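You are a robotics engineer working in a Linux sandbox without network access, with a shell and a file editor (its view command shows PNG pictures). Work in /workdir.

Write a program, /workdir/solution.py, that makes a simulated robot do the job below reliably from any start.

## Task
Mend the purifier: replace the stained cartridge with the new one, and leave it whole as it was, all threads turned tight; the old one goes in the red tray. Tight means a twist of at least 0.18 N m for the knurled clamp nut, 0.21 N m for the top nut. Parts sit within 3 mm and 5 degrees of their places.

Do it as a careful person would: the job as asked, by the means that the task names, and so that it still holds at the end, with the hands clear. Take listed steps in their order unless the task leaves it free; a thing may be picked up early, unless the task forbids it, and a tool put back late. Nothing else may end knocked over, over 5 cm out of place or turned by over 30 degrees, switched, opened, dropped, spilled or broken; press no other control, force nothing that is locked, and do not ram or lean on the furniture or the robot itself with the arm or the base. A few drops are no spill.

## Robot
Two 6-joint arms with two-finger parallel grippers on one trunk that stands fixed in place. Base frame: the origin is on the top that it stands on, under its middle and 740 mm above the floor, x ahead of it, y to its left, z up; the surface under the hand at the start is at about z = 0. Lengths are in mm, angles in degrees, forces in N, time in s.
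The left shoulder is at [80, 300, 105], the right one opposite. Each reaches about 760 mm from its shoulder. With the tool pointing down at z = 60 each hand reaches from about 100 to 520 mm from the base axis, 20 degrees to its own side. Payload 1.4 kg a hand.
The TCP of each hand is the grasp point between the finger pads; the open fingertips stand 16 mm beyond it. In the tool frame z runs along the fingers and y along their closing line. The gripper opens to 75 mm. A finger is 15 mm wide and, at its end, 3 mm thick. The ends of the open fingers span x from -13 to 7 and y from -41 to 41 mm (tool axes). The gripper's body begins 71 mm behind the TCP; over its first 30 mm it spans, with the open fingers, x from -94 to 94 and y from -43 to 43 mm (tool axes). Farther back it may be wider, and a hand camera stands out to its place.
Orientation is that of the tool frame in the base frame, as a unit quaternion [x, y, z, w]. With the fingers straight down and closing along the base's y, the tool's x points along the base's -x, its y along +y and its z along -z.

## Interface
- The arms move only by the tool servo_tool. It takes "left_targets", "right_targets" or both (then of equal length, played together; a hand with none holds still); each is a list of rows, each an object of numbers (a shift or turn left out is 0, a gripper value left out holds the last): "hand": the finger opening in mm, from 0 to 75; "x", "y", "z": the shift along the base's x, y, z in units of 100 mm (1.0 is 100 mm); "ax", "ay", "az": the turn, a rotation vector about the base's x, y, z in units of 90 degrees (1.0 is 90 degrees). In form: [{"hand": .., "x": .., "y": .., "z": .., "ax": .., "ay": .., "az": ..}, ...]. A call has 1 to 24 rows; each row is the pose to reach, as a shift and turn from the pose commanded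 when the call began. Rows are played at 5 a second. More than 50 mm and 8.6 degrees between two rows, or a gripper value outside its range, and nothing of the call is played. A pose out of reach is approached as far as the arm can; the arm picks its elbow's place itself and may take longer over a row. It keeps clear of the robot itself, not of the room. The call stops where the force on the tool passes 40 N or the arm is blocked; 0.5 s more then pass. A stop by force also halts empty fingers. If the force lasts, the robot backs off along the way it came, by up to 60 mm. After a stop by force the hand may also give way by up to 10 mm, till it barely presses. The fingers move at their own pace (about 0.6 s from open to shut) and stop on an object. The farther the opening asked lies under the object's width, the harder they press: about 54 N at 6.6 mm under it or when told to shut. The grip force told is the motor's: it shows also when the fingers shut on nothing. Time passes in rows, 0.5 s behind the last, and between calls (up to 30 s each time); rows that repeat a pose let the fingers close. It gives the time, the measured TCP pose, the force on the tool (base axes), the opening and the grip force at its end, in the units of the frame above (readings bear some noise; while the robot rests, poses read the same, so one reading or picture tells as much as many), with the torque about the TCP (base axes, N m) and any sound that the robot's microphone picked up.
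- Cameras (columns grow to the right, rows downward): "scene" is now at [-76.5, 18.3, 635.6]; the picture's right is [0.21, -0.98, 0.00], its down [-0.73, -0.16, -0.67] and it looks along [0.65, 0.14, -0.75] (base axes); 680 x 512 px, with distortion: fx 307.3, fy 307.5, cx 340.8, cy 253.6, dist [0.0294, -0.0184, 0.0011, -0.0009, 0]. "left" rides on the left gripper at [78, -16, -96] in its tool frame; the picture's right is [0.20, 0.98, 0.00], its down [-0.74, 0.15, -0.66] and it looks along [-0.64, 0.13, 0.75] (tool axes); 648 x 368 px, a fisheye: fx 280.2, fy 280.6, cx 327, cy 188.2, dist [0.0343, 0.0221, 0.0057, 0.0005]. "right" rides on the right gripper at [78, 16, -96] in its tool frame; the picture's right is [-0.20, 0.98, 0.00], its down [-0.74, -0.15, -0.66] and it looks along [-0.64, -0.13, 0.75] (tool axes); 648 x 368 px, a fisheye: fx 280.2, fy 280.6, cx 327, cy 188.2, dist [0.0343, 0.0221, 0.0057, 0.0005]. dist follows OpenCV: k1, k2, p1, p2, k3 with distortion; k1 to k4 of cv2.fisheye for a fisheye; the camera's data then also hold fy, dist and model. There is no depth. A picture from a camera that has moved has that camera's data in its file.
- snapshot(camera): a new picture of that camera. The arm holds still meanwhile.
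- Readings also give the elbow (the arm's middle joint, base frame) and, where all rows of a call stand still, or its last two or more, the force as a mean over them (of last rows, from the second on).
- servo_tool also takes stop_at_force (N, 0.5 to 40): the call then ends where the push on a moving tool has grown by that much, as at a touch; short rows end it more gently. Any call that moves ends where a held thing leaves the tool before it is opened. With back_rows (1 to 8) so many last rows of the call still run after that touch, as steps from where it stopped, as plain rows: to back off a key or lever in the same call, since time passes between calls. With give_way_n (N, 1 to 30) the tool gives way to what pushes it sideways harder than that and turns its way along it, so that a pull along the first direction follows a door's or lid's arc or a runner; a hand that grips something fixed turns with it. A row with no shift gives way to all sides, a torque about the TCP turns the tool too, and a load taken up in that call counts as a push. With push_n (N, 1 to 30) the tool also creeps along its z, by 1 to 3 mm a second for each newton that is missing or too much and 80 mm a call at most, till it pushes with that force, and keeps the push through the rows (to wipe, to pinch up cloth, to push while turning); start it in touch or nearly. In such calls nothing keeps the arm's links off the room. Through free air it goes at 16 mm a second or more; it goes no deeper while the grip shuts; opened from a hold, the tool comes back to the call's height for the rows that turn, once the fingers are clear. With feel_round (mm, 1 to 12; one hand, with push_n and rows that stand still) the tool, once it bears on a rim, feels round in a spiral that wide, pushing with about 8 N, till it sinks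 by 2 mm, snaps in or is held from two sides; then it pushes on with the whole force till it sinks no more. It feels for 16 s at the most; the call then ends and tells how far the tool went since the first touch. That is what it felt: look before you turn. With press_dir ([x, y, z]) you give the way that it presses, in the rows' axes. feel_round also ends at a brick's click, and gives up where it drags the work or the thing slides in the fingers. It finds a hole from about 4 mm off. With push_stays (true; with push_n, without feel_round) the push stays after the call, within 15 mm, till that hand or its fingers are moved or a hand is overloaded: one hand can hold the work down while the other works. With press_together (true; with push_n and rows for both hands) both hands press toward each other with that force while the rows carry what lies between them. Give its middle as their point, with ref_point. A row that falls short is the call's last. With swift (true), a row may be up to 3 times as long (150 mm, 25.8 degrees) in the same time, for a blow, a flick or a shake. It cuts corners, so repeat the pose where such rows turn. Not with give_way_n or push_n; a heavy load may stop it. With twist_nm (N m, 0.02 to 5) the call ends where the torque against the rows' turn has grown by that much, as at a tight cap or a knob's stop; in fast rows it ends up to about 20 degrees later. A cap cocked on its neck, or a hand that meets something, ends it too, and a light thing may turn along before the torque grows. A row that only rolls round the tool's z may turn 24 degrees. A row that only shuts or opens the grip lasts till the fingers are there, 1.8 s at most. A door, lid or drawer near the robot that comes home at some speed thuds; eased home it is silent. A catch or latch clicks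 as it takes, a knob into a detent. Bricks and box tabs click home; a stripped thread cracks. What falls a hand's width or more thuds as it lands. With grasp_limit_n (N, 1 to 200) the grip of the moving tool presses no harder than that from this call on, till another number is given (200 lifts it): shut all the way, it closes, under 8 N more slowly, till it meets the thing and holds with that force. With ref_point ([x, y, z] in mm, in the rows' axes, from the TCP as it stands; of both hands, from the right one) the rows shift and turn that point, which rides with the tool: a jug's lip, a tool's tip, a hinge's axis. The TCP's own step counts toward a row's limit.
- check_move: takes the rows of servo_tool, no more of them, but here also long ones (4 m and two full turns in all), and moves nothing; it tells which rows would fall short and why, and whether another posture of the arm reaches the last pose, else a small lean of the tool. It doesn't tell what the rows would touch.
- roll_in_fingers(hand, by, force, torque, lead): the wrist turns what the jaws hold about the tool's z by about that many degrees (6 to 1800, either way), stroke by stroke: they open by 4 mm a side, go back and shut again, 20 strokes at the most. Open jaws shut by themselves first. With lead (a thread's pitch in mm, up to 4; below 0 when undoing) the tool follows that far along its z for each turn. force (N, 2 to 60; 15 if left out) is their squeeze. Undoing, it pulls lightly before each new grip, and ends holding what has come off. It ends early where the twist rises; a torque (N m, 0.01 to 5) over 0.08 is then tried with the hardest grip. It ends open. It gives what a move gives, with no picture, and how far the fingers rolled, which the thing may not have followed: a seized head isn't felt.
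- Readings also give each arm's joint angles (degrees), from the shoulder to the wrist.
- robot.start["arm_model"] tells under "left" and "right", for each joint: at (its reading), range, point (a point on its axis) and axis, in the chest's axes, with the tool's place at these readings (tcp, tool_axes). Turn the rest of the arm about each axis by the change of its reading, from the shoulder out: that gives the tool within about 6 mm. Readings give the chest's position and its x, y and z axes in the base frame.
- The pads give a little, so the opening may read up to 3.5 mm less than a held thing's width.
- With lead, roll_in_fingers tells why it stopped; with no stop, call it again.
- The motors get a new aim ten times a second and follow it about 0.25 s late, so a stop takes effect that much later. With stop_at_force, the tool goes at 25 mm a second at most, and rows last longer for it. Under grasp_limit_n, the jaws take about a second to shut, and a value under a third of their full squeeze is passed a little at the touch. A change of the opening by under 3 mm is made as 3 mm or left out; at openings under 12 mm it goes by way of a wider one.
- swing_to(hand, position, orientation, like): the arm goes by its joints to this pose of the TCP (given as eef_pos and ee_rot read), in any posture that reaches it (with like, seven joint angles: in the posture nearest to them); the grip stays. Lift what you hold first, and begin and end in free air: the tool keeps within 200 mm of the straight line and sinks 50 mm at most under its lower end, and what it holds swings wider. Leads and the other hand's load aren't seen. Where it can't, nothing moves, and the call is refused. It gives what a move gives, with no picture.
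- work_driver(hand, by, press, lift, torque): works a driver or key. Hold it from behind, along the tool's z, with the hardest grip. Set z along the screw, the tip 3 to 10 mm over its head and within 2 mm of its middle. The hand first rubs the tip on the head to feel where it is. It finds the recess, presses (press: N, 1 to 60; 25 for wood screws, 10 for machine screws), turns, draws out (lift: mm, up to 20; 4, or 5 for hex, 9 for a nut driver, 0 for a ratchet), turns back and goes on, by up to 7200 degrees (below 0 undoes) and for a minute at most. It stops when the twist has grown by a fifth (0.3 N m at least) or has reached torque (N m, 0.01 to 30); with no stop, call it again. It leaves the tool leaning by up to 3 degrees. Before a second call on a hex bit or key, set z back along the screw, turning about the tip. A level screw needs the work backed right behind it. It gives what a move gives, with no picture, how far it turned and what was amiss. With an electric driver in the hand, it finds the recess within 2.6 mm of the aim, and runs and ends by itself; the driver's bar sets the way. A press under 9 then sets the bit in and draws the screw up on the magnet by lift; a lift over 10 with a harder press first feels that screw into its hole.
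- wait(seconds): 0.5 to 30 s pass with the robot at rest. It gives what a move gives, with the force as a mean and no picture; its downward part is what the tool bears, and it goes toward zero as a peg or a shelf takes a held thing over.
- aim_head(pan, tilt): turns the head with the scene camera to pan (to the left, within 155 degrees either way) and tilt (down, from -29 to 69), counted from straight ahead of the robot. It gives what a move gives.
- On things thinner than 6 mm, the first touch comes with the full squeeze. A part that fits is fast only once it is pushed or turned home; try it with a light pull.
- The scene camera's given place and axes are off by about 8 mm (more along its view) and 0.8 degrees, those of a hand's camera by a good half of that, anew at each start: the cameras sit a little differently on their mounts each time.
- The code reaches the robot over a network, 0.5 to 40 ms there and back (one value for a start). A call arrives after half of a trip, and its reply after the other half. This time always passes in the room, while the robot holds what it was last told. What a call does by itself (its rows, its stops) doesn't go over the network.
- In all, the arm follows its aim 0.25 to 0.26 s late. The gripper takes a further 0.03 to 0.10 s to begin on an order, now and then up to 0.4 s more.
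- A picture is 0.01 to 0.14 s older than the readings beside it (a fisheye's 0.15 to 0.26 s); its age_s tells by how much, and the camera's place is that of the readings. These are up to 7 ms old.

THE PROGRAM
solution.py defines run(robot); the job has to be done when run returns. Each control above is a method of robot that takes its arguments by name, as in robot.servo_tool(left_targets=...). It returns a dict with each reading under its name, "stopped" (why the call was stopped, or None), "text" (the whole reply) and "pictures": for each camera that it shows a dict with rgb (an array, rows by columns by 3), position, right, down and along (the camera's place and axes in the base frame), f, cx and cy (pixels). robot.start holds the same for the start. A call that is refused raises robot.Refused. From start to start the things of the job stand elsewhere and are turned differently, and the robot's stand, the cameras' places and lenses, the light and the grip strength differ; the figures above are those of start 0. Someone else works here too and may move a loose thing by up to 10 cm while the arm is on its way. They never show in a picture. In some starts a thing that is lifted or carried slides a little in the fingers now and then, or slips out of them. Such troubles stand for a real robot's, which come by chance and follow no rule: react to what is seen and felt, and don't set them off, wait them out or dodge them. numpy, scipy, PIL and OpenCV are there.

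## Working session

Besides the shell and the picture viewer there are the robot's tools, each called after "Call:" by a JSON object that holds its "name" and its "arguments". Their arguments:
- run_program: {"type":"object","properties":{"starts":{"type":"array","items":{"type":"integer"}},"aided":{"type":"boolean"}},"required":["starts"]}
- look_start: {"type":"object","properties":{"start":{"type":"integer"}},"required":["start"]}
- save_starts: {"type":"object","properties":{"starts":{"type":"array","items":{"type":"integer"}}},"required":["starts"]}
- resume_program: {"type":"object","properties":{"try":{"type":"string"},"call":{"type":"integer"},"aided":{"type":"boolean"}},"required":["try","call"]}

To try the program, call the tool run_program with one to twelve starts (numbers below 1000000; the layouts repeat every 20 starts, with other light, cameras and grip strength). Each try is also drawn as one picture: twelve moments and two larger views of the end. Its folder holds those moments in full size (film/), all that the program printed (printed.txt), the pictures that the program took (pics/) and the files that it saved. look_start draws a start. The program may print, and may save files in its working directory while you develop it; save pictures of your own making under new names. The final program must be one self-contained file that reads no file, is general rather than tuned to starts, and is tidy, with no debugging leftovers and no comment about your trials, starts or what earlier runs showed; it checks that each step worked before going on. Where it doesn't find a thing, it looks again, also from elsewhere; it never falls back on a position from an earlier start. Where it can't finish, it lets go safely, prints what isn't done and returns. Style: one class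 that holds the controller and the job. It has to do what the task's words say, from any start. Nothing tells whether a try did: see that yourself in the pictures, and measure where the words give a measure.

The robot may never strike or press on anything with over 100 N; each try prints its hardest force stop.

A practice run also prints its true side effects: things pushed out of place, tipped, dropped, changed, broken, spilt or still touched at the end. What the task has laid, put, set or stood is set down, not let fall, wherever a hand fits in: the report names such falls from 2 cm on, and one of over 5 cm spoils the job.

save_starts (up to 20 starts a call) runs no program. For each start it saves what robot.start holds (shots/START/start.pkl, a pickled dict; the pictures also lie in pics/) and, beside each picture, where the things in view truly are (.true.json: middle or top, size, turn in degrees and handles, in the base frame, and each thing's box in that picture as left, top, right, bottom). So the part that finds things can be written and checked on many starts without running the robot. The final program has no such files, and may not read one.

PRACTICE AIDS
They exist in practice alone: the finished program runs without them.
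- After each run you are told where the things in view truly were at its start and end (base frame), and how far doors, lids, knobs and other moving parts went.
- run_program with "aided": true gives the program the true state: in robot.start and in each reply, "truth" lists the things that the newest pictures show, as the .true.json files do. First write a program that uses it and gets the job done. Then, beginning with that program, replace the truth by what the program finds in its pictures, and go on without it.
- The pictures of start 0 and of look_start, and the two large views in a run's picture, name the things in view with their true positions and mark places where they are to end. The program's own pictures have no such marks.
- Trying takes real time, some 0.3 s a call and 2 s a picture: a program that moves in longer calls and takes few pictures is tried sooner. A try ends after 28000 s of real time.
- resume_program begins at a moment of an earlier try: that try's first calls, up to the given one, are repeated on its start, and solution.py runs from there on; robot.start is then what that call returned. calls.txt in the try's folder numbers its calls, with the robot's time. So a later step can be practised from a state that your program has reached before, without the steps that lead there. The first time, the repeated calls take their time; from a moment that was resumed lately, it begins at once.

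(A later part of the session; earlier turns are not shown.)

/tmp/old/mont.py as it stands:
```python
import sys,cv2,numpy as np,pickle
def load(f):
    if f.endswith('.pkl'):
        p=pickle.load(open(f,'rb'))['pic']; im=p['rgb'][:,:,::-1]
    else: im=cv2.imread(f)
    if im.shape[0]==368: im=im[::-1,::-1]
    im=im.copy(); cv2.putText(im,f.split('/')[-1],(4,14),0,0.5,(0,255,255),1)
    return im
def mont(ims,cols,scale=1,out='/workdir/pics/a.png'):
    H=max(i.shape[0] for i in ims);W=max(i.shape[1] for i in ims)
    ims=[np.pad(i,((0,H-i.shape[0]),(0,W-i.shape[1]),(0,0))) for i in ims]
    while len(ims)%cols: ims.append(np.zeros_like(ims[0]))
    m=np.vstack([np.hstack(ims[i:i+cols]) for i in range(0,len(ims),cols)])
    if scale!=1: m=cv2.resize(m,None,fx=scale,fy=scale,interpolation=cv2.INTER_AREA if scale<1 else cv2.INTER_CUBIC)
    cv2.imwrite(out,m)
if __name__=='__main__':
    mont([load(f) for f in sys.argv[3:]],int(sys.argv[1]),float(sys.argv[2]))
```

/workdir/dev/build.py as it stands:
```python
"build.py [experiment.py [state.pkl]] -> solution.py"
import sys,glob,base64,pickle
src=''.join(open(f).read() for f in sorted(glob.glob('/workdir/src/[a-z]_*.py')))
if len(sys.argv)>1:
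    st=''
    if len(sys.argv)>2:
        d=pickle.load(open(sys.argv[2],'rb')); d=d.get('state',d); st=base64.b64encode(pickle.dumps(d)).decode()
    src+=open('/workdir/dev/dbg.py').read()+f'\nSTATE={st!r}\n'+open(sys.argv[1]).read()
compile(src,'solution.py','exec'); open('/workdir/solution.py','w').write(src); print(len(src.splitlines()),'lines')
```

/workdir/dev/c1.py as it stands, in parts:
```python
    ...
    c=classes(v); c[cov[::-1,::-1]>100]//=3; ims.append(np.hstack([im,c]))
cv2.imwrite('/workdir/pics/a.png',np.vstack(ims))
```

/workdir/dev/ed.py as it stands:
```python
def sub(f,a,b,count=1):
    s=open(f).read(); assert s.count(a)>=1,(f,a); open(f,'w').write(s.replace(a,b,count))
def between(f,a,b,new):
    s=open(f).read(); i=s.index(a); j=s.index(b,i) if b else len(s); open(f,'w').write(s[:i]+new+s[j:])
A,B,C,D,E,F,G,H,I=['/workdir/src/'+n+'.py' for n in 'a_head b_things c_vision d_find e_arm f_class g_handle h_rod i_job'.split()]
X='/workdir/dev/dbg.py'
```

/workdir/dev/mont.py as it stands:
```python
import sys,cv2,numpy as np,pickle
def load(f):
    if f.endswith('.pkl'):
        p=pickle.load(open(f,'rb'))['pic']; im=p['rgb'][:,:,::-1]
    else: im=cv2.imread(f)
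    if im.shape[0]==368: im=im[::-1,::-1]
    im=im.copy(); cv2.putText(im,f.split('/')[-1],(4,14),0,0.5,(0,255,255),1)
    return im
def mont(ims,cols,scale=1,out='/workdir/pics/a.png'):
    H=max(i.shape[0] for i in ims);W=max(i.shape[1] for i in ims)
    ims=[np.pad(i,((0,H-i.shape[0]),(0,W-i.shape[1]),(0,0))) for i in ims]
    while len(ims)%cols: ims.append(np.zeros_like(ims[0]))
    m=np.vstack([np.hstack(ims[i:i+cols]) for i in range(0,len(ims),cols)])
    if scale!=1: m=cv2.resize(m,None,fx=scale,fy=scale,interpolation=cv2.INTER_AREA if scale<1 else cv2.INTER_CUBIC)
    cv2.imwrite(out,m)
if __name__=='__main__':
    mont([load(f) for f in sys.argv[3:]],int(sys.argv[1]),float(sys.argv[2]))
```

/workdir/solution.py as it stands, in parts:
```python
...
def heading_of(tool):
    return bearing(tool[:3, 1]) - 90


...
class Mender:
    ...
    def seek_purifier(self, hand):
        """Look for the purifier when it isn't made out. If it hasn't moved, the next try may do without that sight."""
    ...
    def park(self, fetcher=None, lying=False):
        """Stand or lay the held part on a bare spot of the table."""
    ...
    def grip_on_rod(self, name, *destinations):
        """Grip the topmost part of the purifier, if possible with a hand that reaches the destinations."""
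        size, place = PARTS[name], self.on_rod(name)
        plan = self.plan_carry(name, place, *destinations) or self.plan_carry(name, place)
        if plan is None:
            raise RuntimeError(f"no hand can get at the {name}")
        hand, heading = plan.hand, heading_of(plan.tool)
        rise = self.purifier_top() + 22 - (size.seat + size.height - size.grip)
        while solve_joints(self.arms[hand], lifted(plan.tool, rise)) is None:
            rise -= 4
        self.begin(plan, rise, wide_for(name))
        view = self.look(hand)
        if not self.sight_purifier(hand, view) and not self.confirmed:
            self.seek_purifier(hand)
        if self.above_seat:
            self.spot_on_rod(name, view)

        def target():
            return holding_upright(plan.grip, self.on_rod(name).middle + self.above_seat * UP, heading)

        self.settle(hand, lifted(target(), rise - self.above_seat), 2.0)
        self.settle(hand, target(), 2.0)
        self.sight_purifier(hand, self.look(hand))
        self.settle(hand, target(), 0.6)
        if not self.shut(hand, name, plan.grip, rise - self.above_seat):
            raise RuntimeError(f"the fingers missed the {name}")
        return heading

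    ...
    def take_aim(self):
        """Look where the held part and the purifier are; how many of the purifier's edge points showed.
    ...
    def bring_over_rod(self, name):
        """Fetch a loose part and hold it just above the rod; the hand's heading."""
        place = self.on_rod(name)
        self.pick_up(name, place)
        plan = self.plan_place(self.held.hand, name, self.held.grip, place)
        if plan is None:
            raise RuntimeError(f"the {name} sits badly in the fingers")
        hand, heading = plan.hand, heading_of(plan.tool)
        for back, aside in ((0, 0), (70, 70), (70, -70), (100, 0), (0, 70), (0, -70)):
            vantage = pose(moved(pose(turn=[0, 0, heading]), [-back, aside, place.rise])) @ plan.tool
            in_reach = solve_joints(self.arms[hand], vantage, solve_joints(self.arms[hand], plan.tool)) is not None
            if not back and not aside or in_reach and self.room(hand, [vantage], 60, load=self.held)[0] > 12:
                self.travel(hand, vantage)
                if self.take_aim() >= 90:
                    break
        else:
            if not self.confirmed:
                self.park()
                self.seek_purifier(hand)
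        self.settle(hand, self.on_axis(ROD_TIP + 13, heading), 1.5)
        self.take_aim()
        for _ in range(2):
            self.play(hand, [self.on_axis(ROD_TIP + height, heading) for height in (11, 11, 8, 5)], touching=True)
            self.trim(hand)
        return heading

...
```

```bash
cd /workdir/dev && cat > e5.py <<'E'
from ed import *
sub(H,'''        hand, heading = plan.hand, heading_of(plan.tool)
        for back, aside in''','''        hand, heading, seen = plan.hand, heading_of(plan.tool), 0
        for back, aside in''')
sub(H,'''                if self.take_aim() >= 90:
                    break
        else:
            if not self.confirmed:
                self.park()
                self.seek_purifier(hand)
''','''                seen = max(seen, self.take_aim())
                if seen >= 90:
                    break
        if seen < 55 and not self.confirmed:
            self.park()
            self.seek_purifier(hand)
''')
E
python e5.py; python build.py && python smoke.py 2>&1 | tail -2; cd ..; awk 'length>120{print FILENAME": "FNR}' solution.py; grep -n "open(\|pickle\|Dev\|truth" solution.py; cp -r src src_ctx10b; cp solution.py dev/final_10b.py; rm -f runs/029_*/v*.pkl
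```

```text
1942 lines
Setback: the left camera doesn't make out the purifier.
Not done: the new cartridge is not fitted; the disc is not fitted; the clamp nut is not fitted; the housing is not fitted; the top nut is not fitted; the old cartridge is not in the red tray.
```

Call:
{"name": "run_program", "arguments": {"starts": [96,97,98,99,100,101,102,103,104,105,106,107]}}

```text
start 96: the program ran to its end; ended at 1462 s after 922 calls; force stops 0; side effects: none; picture: runs/031_start96/film.png
truly, at the start (base frame, mm): purifier foot middle [178.0, -76.0, 72.0], turned -70.0 degrees; new cartridge middle [242.0, 142.0, 43.0], turned 81.0 degrees; purifier housing middle [174.0, -65.0, 79.0], turned -70.0 degrees; top nut middle [174.0, -65.0, 143.0], turned -70.0 degrees; scrap top [216.0, -354.0, 4.0], turned -63.0 degrees; red tray middle [216.0, -354.0, 15.0], turned -63.0 degrees; purifier leaflet middle [478.0, 64.0, 133.0], turned -94.0 degrees; spare board middle [210.0, 140.0, 10.0], turned -90.0 degrees
truly, at the end (base frame, mm): purifier foot middle [177.0, -75.0, 72.0], turned -70.0 degrees; purifier housing middle [173.0, -65.0, 79.0], turned -67.0 degrees; top nut middle [173.0, -64.0, 143.0], turned -78.0 degrees; stained cartridge middle [213.0, -353.0, 39.0], turned -49.0 degrees; scrap top [216.0, -354.0, 4.0], turned -63.0 degrees; red tray middle [216.0, -354.0, 15.0], turned -63.0 degrees; spare board middle [210.0, 140.0, 10.0], turned -90.0 degrees; purifier leaflet middle [478.0, 64.0, 133.0], turned -94.0 degrees
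Setback: the old cartridge slipped out of the fingers.
Setback: the old cartridge could not be picked up.
Setback: the old cartridge could not be picked up.
The purifier is mended.

start 97: the program ran to its end; ended at 803 s after 443 calls; force stops 0; side effects: none; picture: runs/031_start97/film.png
truly, at the start (base frame, mm): purifier foot middle [346.0, 142.0, 72.0], turned -94.0 degrees; new cartridge middle [423.0, 392.0, 19.0], turned 142.0 degrees; purifier housing middle [347.0, 154.0, 79.0], turned -94.0 degrees; top nut middle [347.0, 154.0, 143.0], turned -94.0 degrees; scrap top [314.0, -175.0, 4.0], turned -59.0 degrees; spare board middle [310.0, 340.0, 10.0], turned -90.0 degrees; purifier leaflet middle [574.0, 262.0, 133.0], turned -103.0 degrees; red tray middle [314.0, -175.0, 15.0], turned -59.0 degrees
truly, at the end (base frame, mm): purifier foot middle [347.0, 139.0, 72.0], turned -95.0 degrees; purifier housing middle [348.0, 152.0, 79.0], turned -93.0 degrees; top nut middle [348.0, 151.0, 143.0], turned -29.0 degrees; stained cartridge middle [314.0, -174.0, 39.0], turned -160.0 degrees; scrap top [314.0, -175.0, 4.0], turned -59.0 degrees; spare board middle [310.0, 340.0, 10.0], turned -90.0 degrees; red tray middle [314.0, -175.0, 15.0], turned -59.0 degrees; purifier leaflet middle [574.0, 262.0, 133.0], turned -103.0 degrees
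Setback: the old cartridge slipped out of the fingers.
The purifier is mended.

start 98: the program ran to its end; ended at 751 s after 430 calls; force stops 0; side effects: none; picture: runs/031_start98/film.png
truly, at the start (base frame, mm): purifier foot middle [275.0, 26.0, 72.0], turned -126.0 degrees; new cartridge middle [310.0, 190.0, 43.0], turned -90.0 degrees; purifier housing middle [282.0, 36.0, 79.0], turned -126.0 degrees; top nut middle [282.0, 36.0, 143.0], turned -126.0 degrees; scrap top [301.0, -314.0, 4.0], turned -99.0 degrees; red tray middle [301.0, -314.0, 15.0], turned -99.0 degrees; spare board middle [310.0, 190.0, 10.0], turned -90.0 degrees; purifier leaflet middle [588.0, 41.0, 133.0], turned -96.0 degrees
truly, at the end (base frame, mm): purifier foot middle [275.0, 26.0, 72.0], turned -127.0 degrees; purifier housing middle [282.0, 37.0, 79.0], turned -124.0 degrees; top nut middle [282.0, 36.0, 143.0], turned -177.0 degrees; stained cartridge middle [300.0, -316.0, 39.0], turned 112.0 degrees; scrap top [301.0, -314.0, 4.0], turned -99.0 degrees; red tray middle [301.0, -314.0, 15.0], turned -99.0 degrees; spare board middle [308.0, 191.0, 10.0], turned -90.0 degrees
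The purifier is mended.

start 99: the program ran to its end; ended at 826 s after 477 calls; force stops 0; side effects: none; picture: runs/031_start99/film.png
truly, at the start (base frame, mm): purifier foot middle [214.0, 42.0, 72.0], turned -64.0 degrees; new cartridge middle [332.0, 209.0, 43.0], turned -54.0 degrees; purifier housing middle [209.0, 53.0, 79.0], turned -64.0 degrees; top nut middle [209.0, 53.0, 143.0], turned -64.0 degrees; scrap top [304.0, -185.0, 4.0], turned -64.0 degrees; spare board middle [310.0, 240.0, 10.0], turned -90.0 degrees; red tray middle [304.0, -185.0, 15.0], turned -64.0 degrees; purifier leaflet middle [610.0, 116.0, 133.0], turned -92.0 degrees
truly, at the end (base frame, mm): purifier foot middle [214.0, 43.0, 72.0], turned -64.0 degrees; purifier housing middle [210.0, 53.0, 79.0], turned -156.0 degrees; top nut middle [209.0, 54.0, 143.0], turned -2.0 degrees; stained cartridge middle [309.0, -184.0, 39.0], turned -62.0 degrees; scrap top [304.0, -185.0, 4.0], turned -64.0 degrees; spare board middle [309.0, 241.0, 10.0], turned -90.0 degrees; red tray middle [304.0, -185.0, 15.0], turned -64.0 degrees; purifier leaflet middle [611.0, 116.0, 133.0], turned -92.0 degrees
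Setback: the housing slipped out of the fingers.
Setback: the clamp nut slipped out of the fingers.
The purifier is mended.

start 100: the program ran to its end; ended at 755 s after 440 calls; force stops 0; side effects: none; picture: runs/031_start100/film.png
truly, at the start (base frame, mm): purifier foot middle [288.0, 121.0, 72.0], turned -60.0 degrees; new cartridge middle [345.0, 313.0, 43.0], turned 16.0 degrees; purifier housing middle [282.0, 131.0, 79.0], turned -60.0 degrees; top nut middle [282.0, 131.0, 143.0], turned -60.0 degrees; scrap top [306.0, -109.0, 4.0], turned -112.0 degrees; spare board middle [310.0, 340.0, 10.0], turned -90.0 degrees; purifier leaflet middle [584.0, 268.0, 133.0], turned -92.0 degrees; red tray middle [306.0, -109.0, 15.0], turned -112.0 degrees
truly, at the end (base frame, mm): purifier foot middle [287.0, 121.0, 72.0], turned -60.0 degrees; purifier housing middle [282.0, 133.0, 79.0], turned -59.0 degrees; top nut middle [281.0, 131.0, 143.0], turned 7.0 degrees; stained cartridge middle [305.0, -108.0, 39.0], turned -81.0 degrees; scrap top [306.0, -109.0, 4.0], turned -112.0 degrees; spare board middle [310.0, 340.0, 10.0], turned -90.0 degrees; red tray middle [306.0, -109.0, 15.0], turned -112.0 degrees; purifier leaflet middle [584.0, 268.0, 133.0], turned -92.0 degrees
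The purifier is mended.

start 101: the program ran to its end; ended at 856 s after 503 calls; force stops 0; side effects: none; picture: runs/031_start101/film.png
truly, at the start (base frame, mm): purifier foot middle [242.0, -68.0, 72.0], turned -122.0 degrees; new cartridge middle [276.0, 286.0, 19.0], turned -169.0 degrees; purifier housing middle [248.0, -58.0, 79.0], turned -122.0 degrees; top nut middle [248.0, -58.0, 143.0], turned -122.0 degrees; scrap top [245.0, -307.0, 4.0], turned -64.0 degrees; purifier leaflet middle [542.0, 209.0, 133.0], turned -87.0 degrees; red tray middle [245.0, -307.0, 15.0], turned -64.0 degrees; spare board middle [260.0, 190.0, 10.0], turned -90.0 degrees
truly, at the end (base frame, mm): purifier foot middle [237.0, -67.0, 72.0], turned -125.0 degrees; purifier housing middle [244.0, -58.0, 79.0], turned -124.0 degrees; top nut middle [244.0, -58.0, 143.0], turned -165.0 degrees; stained cartridge middle [244.0, -307.0, 39.0], turned 140.0 degrees; scrap top [245.0, -307.0, 4.0], turned -64.0 degrees; red tray middle [245.0, -307.0, 15.0], turned -64.0 degrees; spare board middle [260.0, 190.0, 10.0], turned -90.0 degrees; purifier leaflet middle [542.0, 209.0, 133.0], turned -87.0 degrees
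The purifier is mended.

start 102: the program ran to its end; ended at 787 s after 462 calls; force stops 0; side effects: none; picture: runs/031_start102/film.png
truly, at the start (base frame, mm): purifier foot middle [243.0, 77.0, 72.0], turned -132.0 degrees; new cartridge middle [331.0, 277.0, 43.0], turned -117.0 degrees; purifier housing middle [251.0, 86.0, 79.0], turned -132.0 degrees; top nut middle [251.0, 86.0, 143.0], turned -132.0 degrees; scrap top [304.0, -193.0, 4.0], turned -63.0 degrees; spare board middle [310.0, 240.0, 10.0], turned -90.0 degrees; red tray middle [304.0, -193.0, 15.0], turned -63.0 degrees; purifier leaflet middle [603.0, 161.0, 133.0], turned -85.0 degrees
truly, at the end (base frame, mm): purifier foot middle [239.0, 75.0, 72.0], turned -129.0 degrees; purifier housing middle [246.0, 85.0, 79.0], turned -126.0 degrees; top nut middle [246.0, 84.0, 143.0], turned -69.0 degrees; stained cartridge middle [306.0, -194.0, 39.0], turned -129.0 degrees; scrap top [304.0, -193.0, 4.0], turned -63.0 degrees; spare board middle [310.0, 240.0, 10.0], turned -90.0 degrees; red tray middle [304.0, -193.0, 15.0], turned -63.0 degrees; purifier leaflet middle [603.0, 161.0, 133.0], turned -85.0 degrees
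The purifier is mended.

start 103: the program ran to its end; ended at 772 s after 437 calls; force stops 0; side effects: none; picture: runs/031_start103/film.png
truly, at the start (base frame, mm): purifier foot middle [191.0, 89.0, 72.0], turned -99.0 degrees; new cartridge middle [404.0, 274.0, 19.0], turned 93.0 degrees; purifier housing middle [193.0, 101.0, 79.0], turned -99.0 degrees; top nut middle [193.0, 101.0, 143.0], turned -99.0 degrees; scrap top [306.0, -205.0, 4.0], turned -68.0 degrees; spare board middle [310.0, 240.0, 10.0], turned -90.0 degrees; red tray middle [306.0, -205.0, 15.0], turned -68.0 degrees; purifier leaflet middle [599.0, 234.0, 133.0], turned -85.0 degrees
truly, at the end (base frame, mm): purifier foot middle [191.0, 88.0, 72.0], turned -99.0 degrees; purifier housing middle [194.0, 100.0, 79.0], turned -105.0 degrees; top nut middle [193.0, 100.0, 143.0], turned -157.0 degrees; stained cartridge middle [309.0, -208.0, 39.0], turned -77.0 degrees; scrap top [306.0, -205.0, 4.0], turned -68.0 degrees; spare board middle [310.0, 240.0, 10.0], turned -90.0 degrees; red tray middle [306.0, -205.0, 15.0], turned -68.0 degrees; purifier leaflet middle [599.0, 234.0, 133.0], turned -85.0 degrees
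The purifier is mended.

start 104: the program ran to its end; ended at 809 s after 472 calls; force stops 0; side effects: none; picture: runs/031_start104/film.png
truly, at the start (base frame, mm): purifier foot middle [372.0, -52.0, 72.0], turned -64.0 degrees; new cartridge middle [327.0, 158.0, 43.0], turned 100.0 degrees; purifier housing middle [367.0, -41.0, 79.0], turned -64.0 degrees; top nut middle [367.0, -41.0, 143.0], turned -64.0 degrees; scrap top [306.0, -307.0, 4.0], turned -91.0 degrees; red tray middle [306.0, -307.0, 15.0], turned -91.0 degrees; spare board middle [310.0, 190.0, 10.0], turned -90.0 degrees; purifier leaflet middle [583.0, 167.0, 133.0], turned -90.0 degrees
truly, at the end (base frame, mm): purifier foot middle [372.0, -52.0, 72.0], turned -64.0 degrees; new cartridge middle [367.0, -40.0, 59.0], turned 78.0 degrees; pressure disc middle [367.0, -41.0, 100.0], turned 30.0 degrees; purifier housing middle [366.0, -40.0, 79.0], turned -55.0 degrees; knurled clamp nut middle [367.0, -41.0, 113.0], turned -15.0 degrees; top nut middle [367.0, -41.0, 143.0], turned -72.0 degrees; stained cartridge middle [306.0, -307.0, 39.0], turned -91.0 degrees; scrap top [306.0, -307.0, 4.0], turned -91.0 degrees; red tray middle [306.0, -307.0, 15.0], turned -91.0 degrees; spare board middle [310.0, 190.0, 10.0], turned -90.0 degrees; purifier leaflet middle [583.0, 167.0, 133.0], turned -90.0 degrees
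The purifier is mended.

start 105: the program ran to its end; ended at 721 s after 408 calls; force stops 0; side effects: none; picture: runs/031_start105/film.png
truly, at the start (base frame, mm): purifier foot middle [347.0, 128.0, 72.0], turned -77.0 degrees; new cartridge middle [296.0, 394.0, 43.0], turned -64.0 degrees; purifier housing middle [344.0, 140.0, 79.0], turned -77.0 degrees; top nut middle [344.0, 140.0, 143.0], turned -77.0 degrees; scrap top [250.0, -129.0, 4.0], turned -73.0 degrees; purifier leaflet middle [555.0, 336.0, 133.0], turned -93.0 degrees; spare board middle [260.0, 390.0, 10.0], turned -90.0 degrees; red tray middle [250.0, -129.0, 15.0], turned -73.0 degrees
truly, at the end (base frame, mm): purifier foot middle [346.0, 128.0, 72.0], turned -76.0 degrees; purifier housing middle [343.0, 141.0, 79.0], turned -74.0 degrees; top nut middle [343.0, 140.0, 143.0], turned -5.0 degrees; stained cartridge middle [249.0, -130.0, 39.0], turned -111.0 degrees; scrap top [250.0, -129.0, 4.0], turned -73.0 degrees; spare board middle [260.0, 390.0, 10.0], turned -90.0 degrees; red tray middle [250.0, -129.0, 15.0], turned -73.0 degrees; purifier leaflet middle [555.0, 336.0, 133.0], turned -93.0 degrees
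The purifier is mended.

start 106: the program ran to its end; ended at 804 s after 443 calls; force stops 0; side effects: none; picture: runs/031_start106/film.png
truly, at the start (base frame, mm): purifier foot middle [196.0, 102.0, 72.0], turned -63.0 degrees; new cartridge middle [233.0, 316.0, 43.0], turned 71.0 degrees; purifier housing middle [191.0, 113.0, 79.0], turned -63.0 degrees; top nut middle [191.0, 113.0, 143.0], turned -63.0 degrees; scrap top [219.0, -164.0, 4.0], turned -113.0 degrees; purifier leaflet middle [488.0, 324.0, 133.0], turned -94.0 degrees; spare board middle [210.0, 340.0, 10.0], turned -90.0 degrees; red tray middle [219.0, -164.0, 15.0], turned -113.0 degrees
truly, at the end (base frame, mm): purifier foot middle [194.0, 102.0, 72.0], turned -63.0 degrees; purifier housing middle [189.0, 113.0, 79.0], turned -74.0 degrees; top nut middle [188.0, 113.0, 143.0], turned -85.0 degrees; stained cartridge middle [219.0, -165.0, 39.0], turned -109.0 degrees; scrap top [219.0, -164.0, 4.0], turned -113.0 degrees; spare board middle [210.0, 340.0, 10.0], turned -90.0 degrees; purifier leaflet middle [488.0, 324.0, 133.0], turned -94.0 degrees; red tray middle [219.0, -164.0, 15.0], turned -113.0 degrees
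The purifier is mended.

start 107: the program ran to its end; ended at 786 s after 448 calls; force stops 0; side effects: none; picture: runs/031_start107/film.png
truly, at the start (base frame, mm): purifier foot middle [323.0, -17.0, 72.0], turned -115.0 degrees; new cartridge middle [280.0, 232.0, 43.0], turned 62.0 degrees; purifier housing middle [328.0, -7.0, 79.0], turned -115.0 degrees; top nut middle [328.0, -7.0, 143.0], turned -115.0 degrees; scrap top [246.0, -261.0, 4.0], turned -78.0 degrees; red tray middle [246.0, -261.0, 15.0], turned -78.0 degrees; spare board middle [260.0, 190.0, 10.0], turned -90.0 degrees; purifier leaflet middle [550.0, 27.0, 133.0], turned -83.0 degrees
truly, at the end (base frame, mm): purifier foot middle [323.0, -18.0, 72.0], turned -116.0 degrees; purifier housing middle [328.0, -8.0, 79.0], turned -111.0 degrees; top nut middle [328.0, -7.0, 143.0], turned -122.0 degrees; stained cartridge middle [246.0, -262.0, 39.0], turned 134.0 degrees; scrap top [246.0, -261.0, 4.0], turned -78.0 degrees; red tray middle [246.0, -261.0, 15.0], turned -78.0 degrees; spare board middle [260.0, 190.0, 10.0], turned -90.0 degrees; purifier leaflet middle [550.0, 27.0, 133.0], turned -83.0 degrees
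The purifier is mended.
```

```bash
cd /workdir; cmp solution.py dev/final_10b.py && echo same; ls runs/031_start96 runs/031_start96/film; ls runs/031_start96/pics | wc -l; tail -5 runs/031_start96/calls.txt; cat runs/031_start96/printed.txt
```

```text
same
runs/031_start96:
calls.txt
film
film.png
pics
printed.txt
solution.py

runs/031_start96/film:
00_0s.png
01_43s.png
02_87s.png
03_164s.png
04_259s.png
05_402s.png
06_509s.png
07_634s.png
08_781s.png
09_998s.png
10_1232s.png
11_1462s.png
352
918 1454.5 s servo_tool
919 1455.4 s servo_tool
920 1456.7 s servo_tool
921 1456.7 s snapshot
922 1462.4 s servo_tool
Setback: the old cartridge slipped out of the fingers.
Setback: the old cartridge could not be picked up.
Setback: the old cartridge could not be picked up.
The purifier is mended.
```

View /workdir/runs/031_start96/film.png

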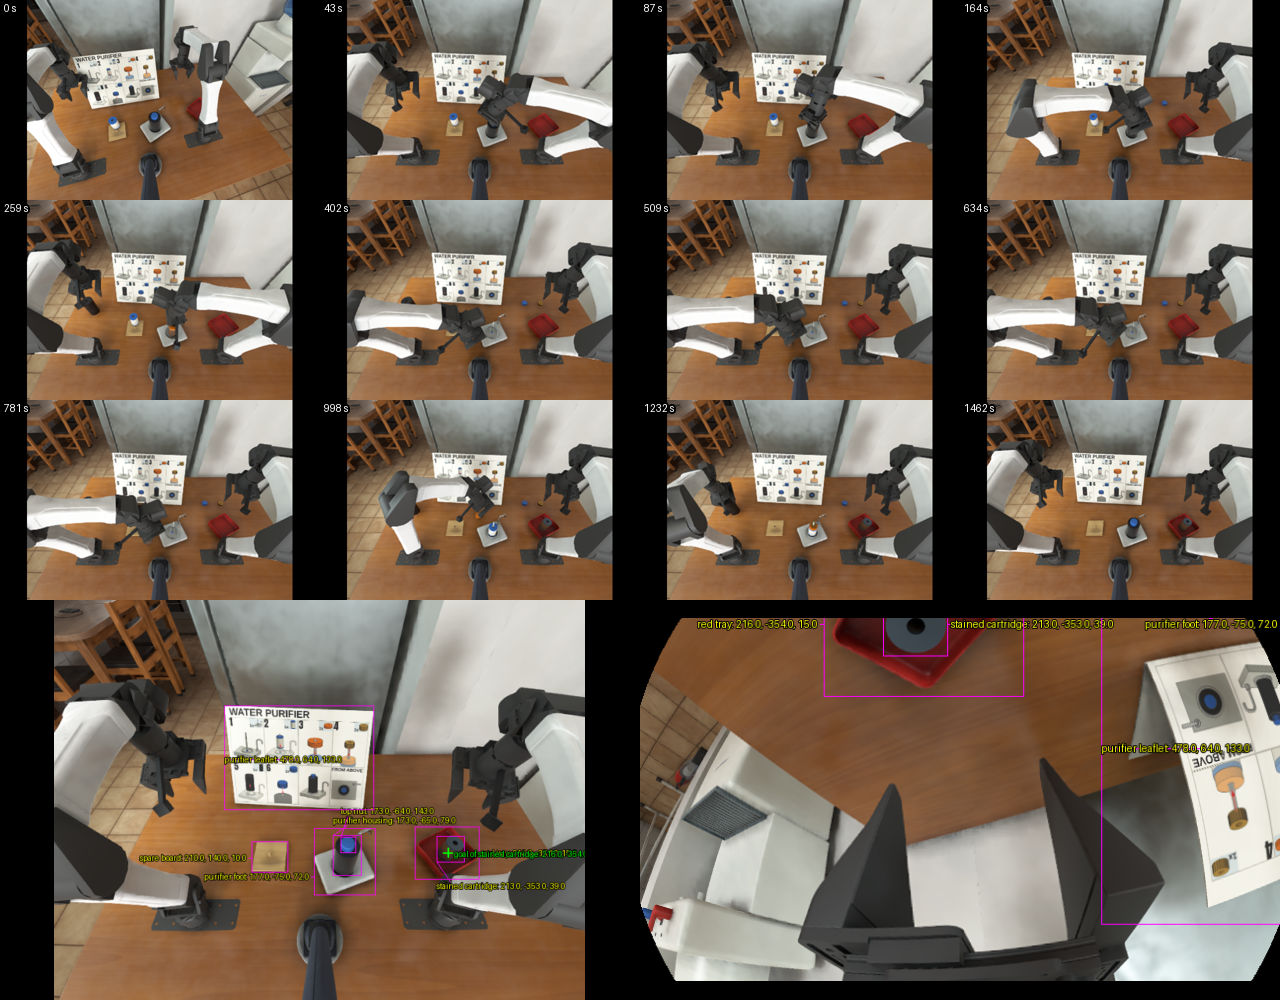

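```bash
cd /workdir/runs; ls 031_start98/pics | sed -n '1,8p'; ls 031_start98/pics | wc -l; for s in 84 86 87 88 89 90 91 92 94 95; do echo "$s $(grep 'turn .*torque grew' 030_start$s/log.txt | sed 's/.*turn \(-\?[0-9]*\) h\([0-9.]*\).*T \[[^,]*, [^,]*, \([^]]*\)\].*/\1°@\2:\3/' | tr '\n' ' ')"; done
```

```text
000_left.json
000_left.png
000_right.json
000_right.png
000_scene.json
000_scene.png
007_left.json
007_left.png
138
84 -2190°@104.5:-0.07 -2192°@104.5:-0.06 -2171°@133.0:-0.01 -2173°@133.0:-0.08 
86 -2213°@105.0:-0.03 -2220°@104.9:-0.09 -2166°@132.8:-0.02 -2169°@132.7:-0.19 
87 -2197°@105.4:-0.09 -2217°@105.3:0.03 -2165°@132.9:-0.04 -2167°@132.9:-0.18 
88 -2195°@105.5:-0.04 -2200°@105.4:0.12 -2168°@132.9:-0.09 -2171°@132.9:-0.09 
89 -2151°@105.3:-0.02 -2154°@105.3:-0.07 -2180°@132.5:-0.03 -2182°@132.5:-0.12 
90 -2198°@104.5:-0.06 -2202°@104.5:-0.04 -2164°@132.7:-0.02 -2171°@132.7:-0.12 
91 -2201°@105.1:-0.11 -2203°@105.1:-0.07 -2168°@133.7:-0.17 -2171°@133.7:-0.15 
92 -2176°@105.8:-0.05 -2185°@105.8:-0.06 -2164°@133.3:-0.02 -2168°@133.3:-0.04 
94 -2197°@104.5:-0.07 -2199°@104.5:-0.16 -1898°@134.4:-0.15 -2173°@133.6:-0.05 -2174°@133.6:-0.15 -4°@133.6:-0.12 -5°@133.6:-0.01 -2165°@132.7:0.05 -2169°@132.7:-0.13 
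95 -2192°@104.5:-0.09 -2194°@104.5:-0.17 -2169°@132.7:0.01 -2174°@132.7:-0.16 
```

```bash
cd /workdir/dev; cat > k1.py <<'E'
"k1.py run : for each try, the last hand view with the clamp nut on the disc and no housing in the hand"
from T import *
ims=[]
for r in sorted(glob.glob(f'/workdir/runs/{sys.argv[1]}_*'),key=lambda r:int(r.split('start')[1])):
    for f in sorted(glob.glob(r+'/pics/*.png'),key=lambda f:int(os.path.basename(f).split('_')[0]))[::-1]:
        if 'scene' in f: continue
        im=cv2.imread(f)[::-1,::-1]; hsv=cv2.cvtColor(im,cv2.COLOR_BGR2HSV)
        o=((hsv[...,0]>8)&(hsv[...,0]<20)&(hsv[...,1]>185)&(hsv[...,2]>150))[200:,220:430]
        dark=(im[90:200,300:350].max(2)<80).mean()
        if o.sum()>350 and dark<0.5:
            c=im[168:368,225:425].copy(); cv2.putText(c,r.split('start')[1]+':'+os.path.basename(f)[:3],(3,16),0,.55,(0,255,255),2); ims.append(c); break
    else: ims.append(np.zeros((200,200,3),'uint8'))
while len(ims)%6: ims.append(0*ims[0])
cv2.imwrite('/workdir/pics/a.png',np.vstack([np.hstack(ims[i:i+6]) for i in range(0,len(ims),6)]))
E
python k1.py 031
```

```text
(no output)
```

View /workdir/pics/a.png

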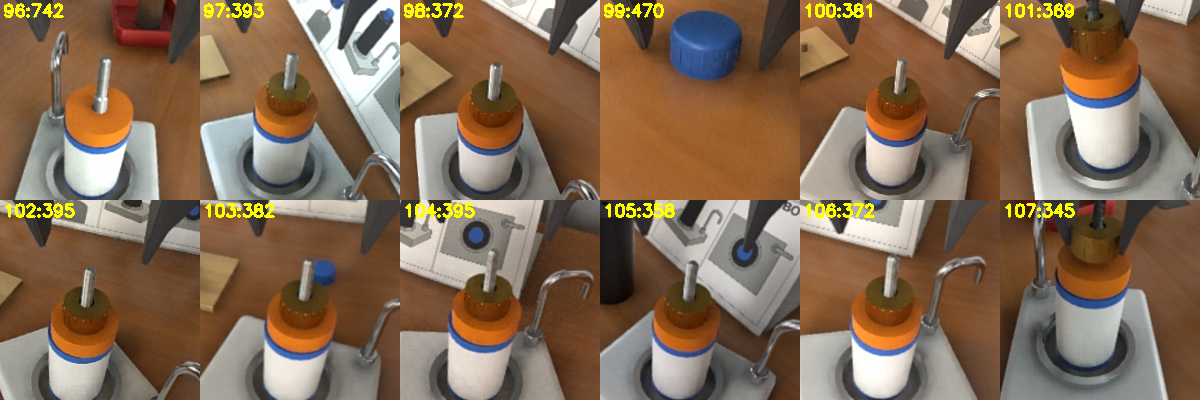

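```bash
cd /workdir; cmp solution.py dev/final_10b.py && echo same; wc -l solution.py; cat dev/k1.py; ls runs | tail -15
```

```text
same
1942 solution.py
"k1.py run : for each try, the last hand view with the clamp nut on the disc and no housing in the hand"
from T import *
ims=[]
for r in sorted(glob.glob(f'/workdir/runs/{sys.argv[1]}_*'),key=lambda r:int(r.split('start')[1])):
    for f in sorted(glob.glob(r+'/pics/*.png'),key=lambda f:int(os.path.basename(f).split('_')[0]))[::-1]:
        if 'scene' in f: continue
        im=cv2.imread(f)[::-1,::-1]; hsv=cv2.cvtColor(im,cv2.COLOR_BGR2HSV)
        o=((hsv[...,0]>8)&(hsv[...,0]<20)&(hsv[...,1]>185)&(hsv[...,2]>150))[200:,220:430]
        dark=(im[90:200,300:350].max(2)<80).mean()
        if o.sum()>350 and dark<0.5:
            c=im[168:368,225:425].copy(); cv2.putText(c,r.split('start')[1]+':'+os.path.basename(f)[:3],(3,16),0,.55,(0,255,255),2); ims.append(c); break
    else: ims.append(np.zeros((200,200,3),'uint8'))
while len(ims)%6: ims.append(0*ims[0])
cv2.imwrite('/workdir/pics/a.png',np.vstack([np.hstack(ims[i:i+6]) for i in range(0,len(ims),6)]))
030_start93
030_start94
030_start95
031_start100
031_start101
031_start102
031_start103
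031_start104
031_start105
031_start106
031_start107
031_start96
031_start97
031_start98
031_start99
## ctx7
turn-over (stand_in, upside_down, tumbled) written and verified in sim (run 025). r5.py = induced drops (run 026: 2/8 recovered; analysing).
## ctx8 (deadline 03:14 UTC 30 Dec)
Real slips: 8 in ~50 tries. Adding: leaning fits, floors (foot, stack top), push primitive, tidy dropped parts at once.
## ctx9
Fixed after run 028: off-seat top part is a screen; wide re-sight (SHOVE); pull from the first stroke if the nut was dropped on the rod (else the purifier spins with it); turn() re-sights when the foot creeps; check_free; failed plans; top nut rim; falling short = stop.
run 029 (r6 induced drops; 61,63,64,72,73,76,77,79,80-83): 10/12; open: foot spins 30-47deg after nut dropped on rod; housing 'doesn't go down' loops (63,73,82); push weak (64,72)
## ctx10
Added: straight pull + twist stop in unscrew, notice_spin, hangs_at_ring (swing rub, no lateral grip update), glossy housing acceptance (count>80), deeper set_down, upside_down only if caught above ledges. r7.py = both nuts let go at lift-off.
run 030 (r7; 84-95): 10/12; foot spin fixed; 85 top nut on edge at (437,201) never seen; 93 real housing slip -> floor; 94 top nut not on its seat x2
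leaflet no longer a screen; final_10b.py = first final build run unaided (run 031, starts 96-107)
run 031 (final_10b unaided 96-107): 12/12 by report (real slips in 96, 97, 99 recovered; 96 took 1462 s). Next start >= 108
```

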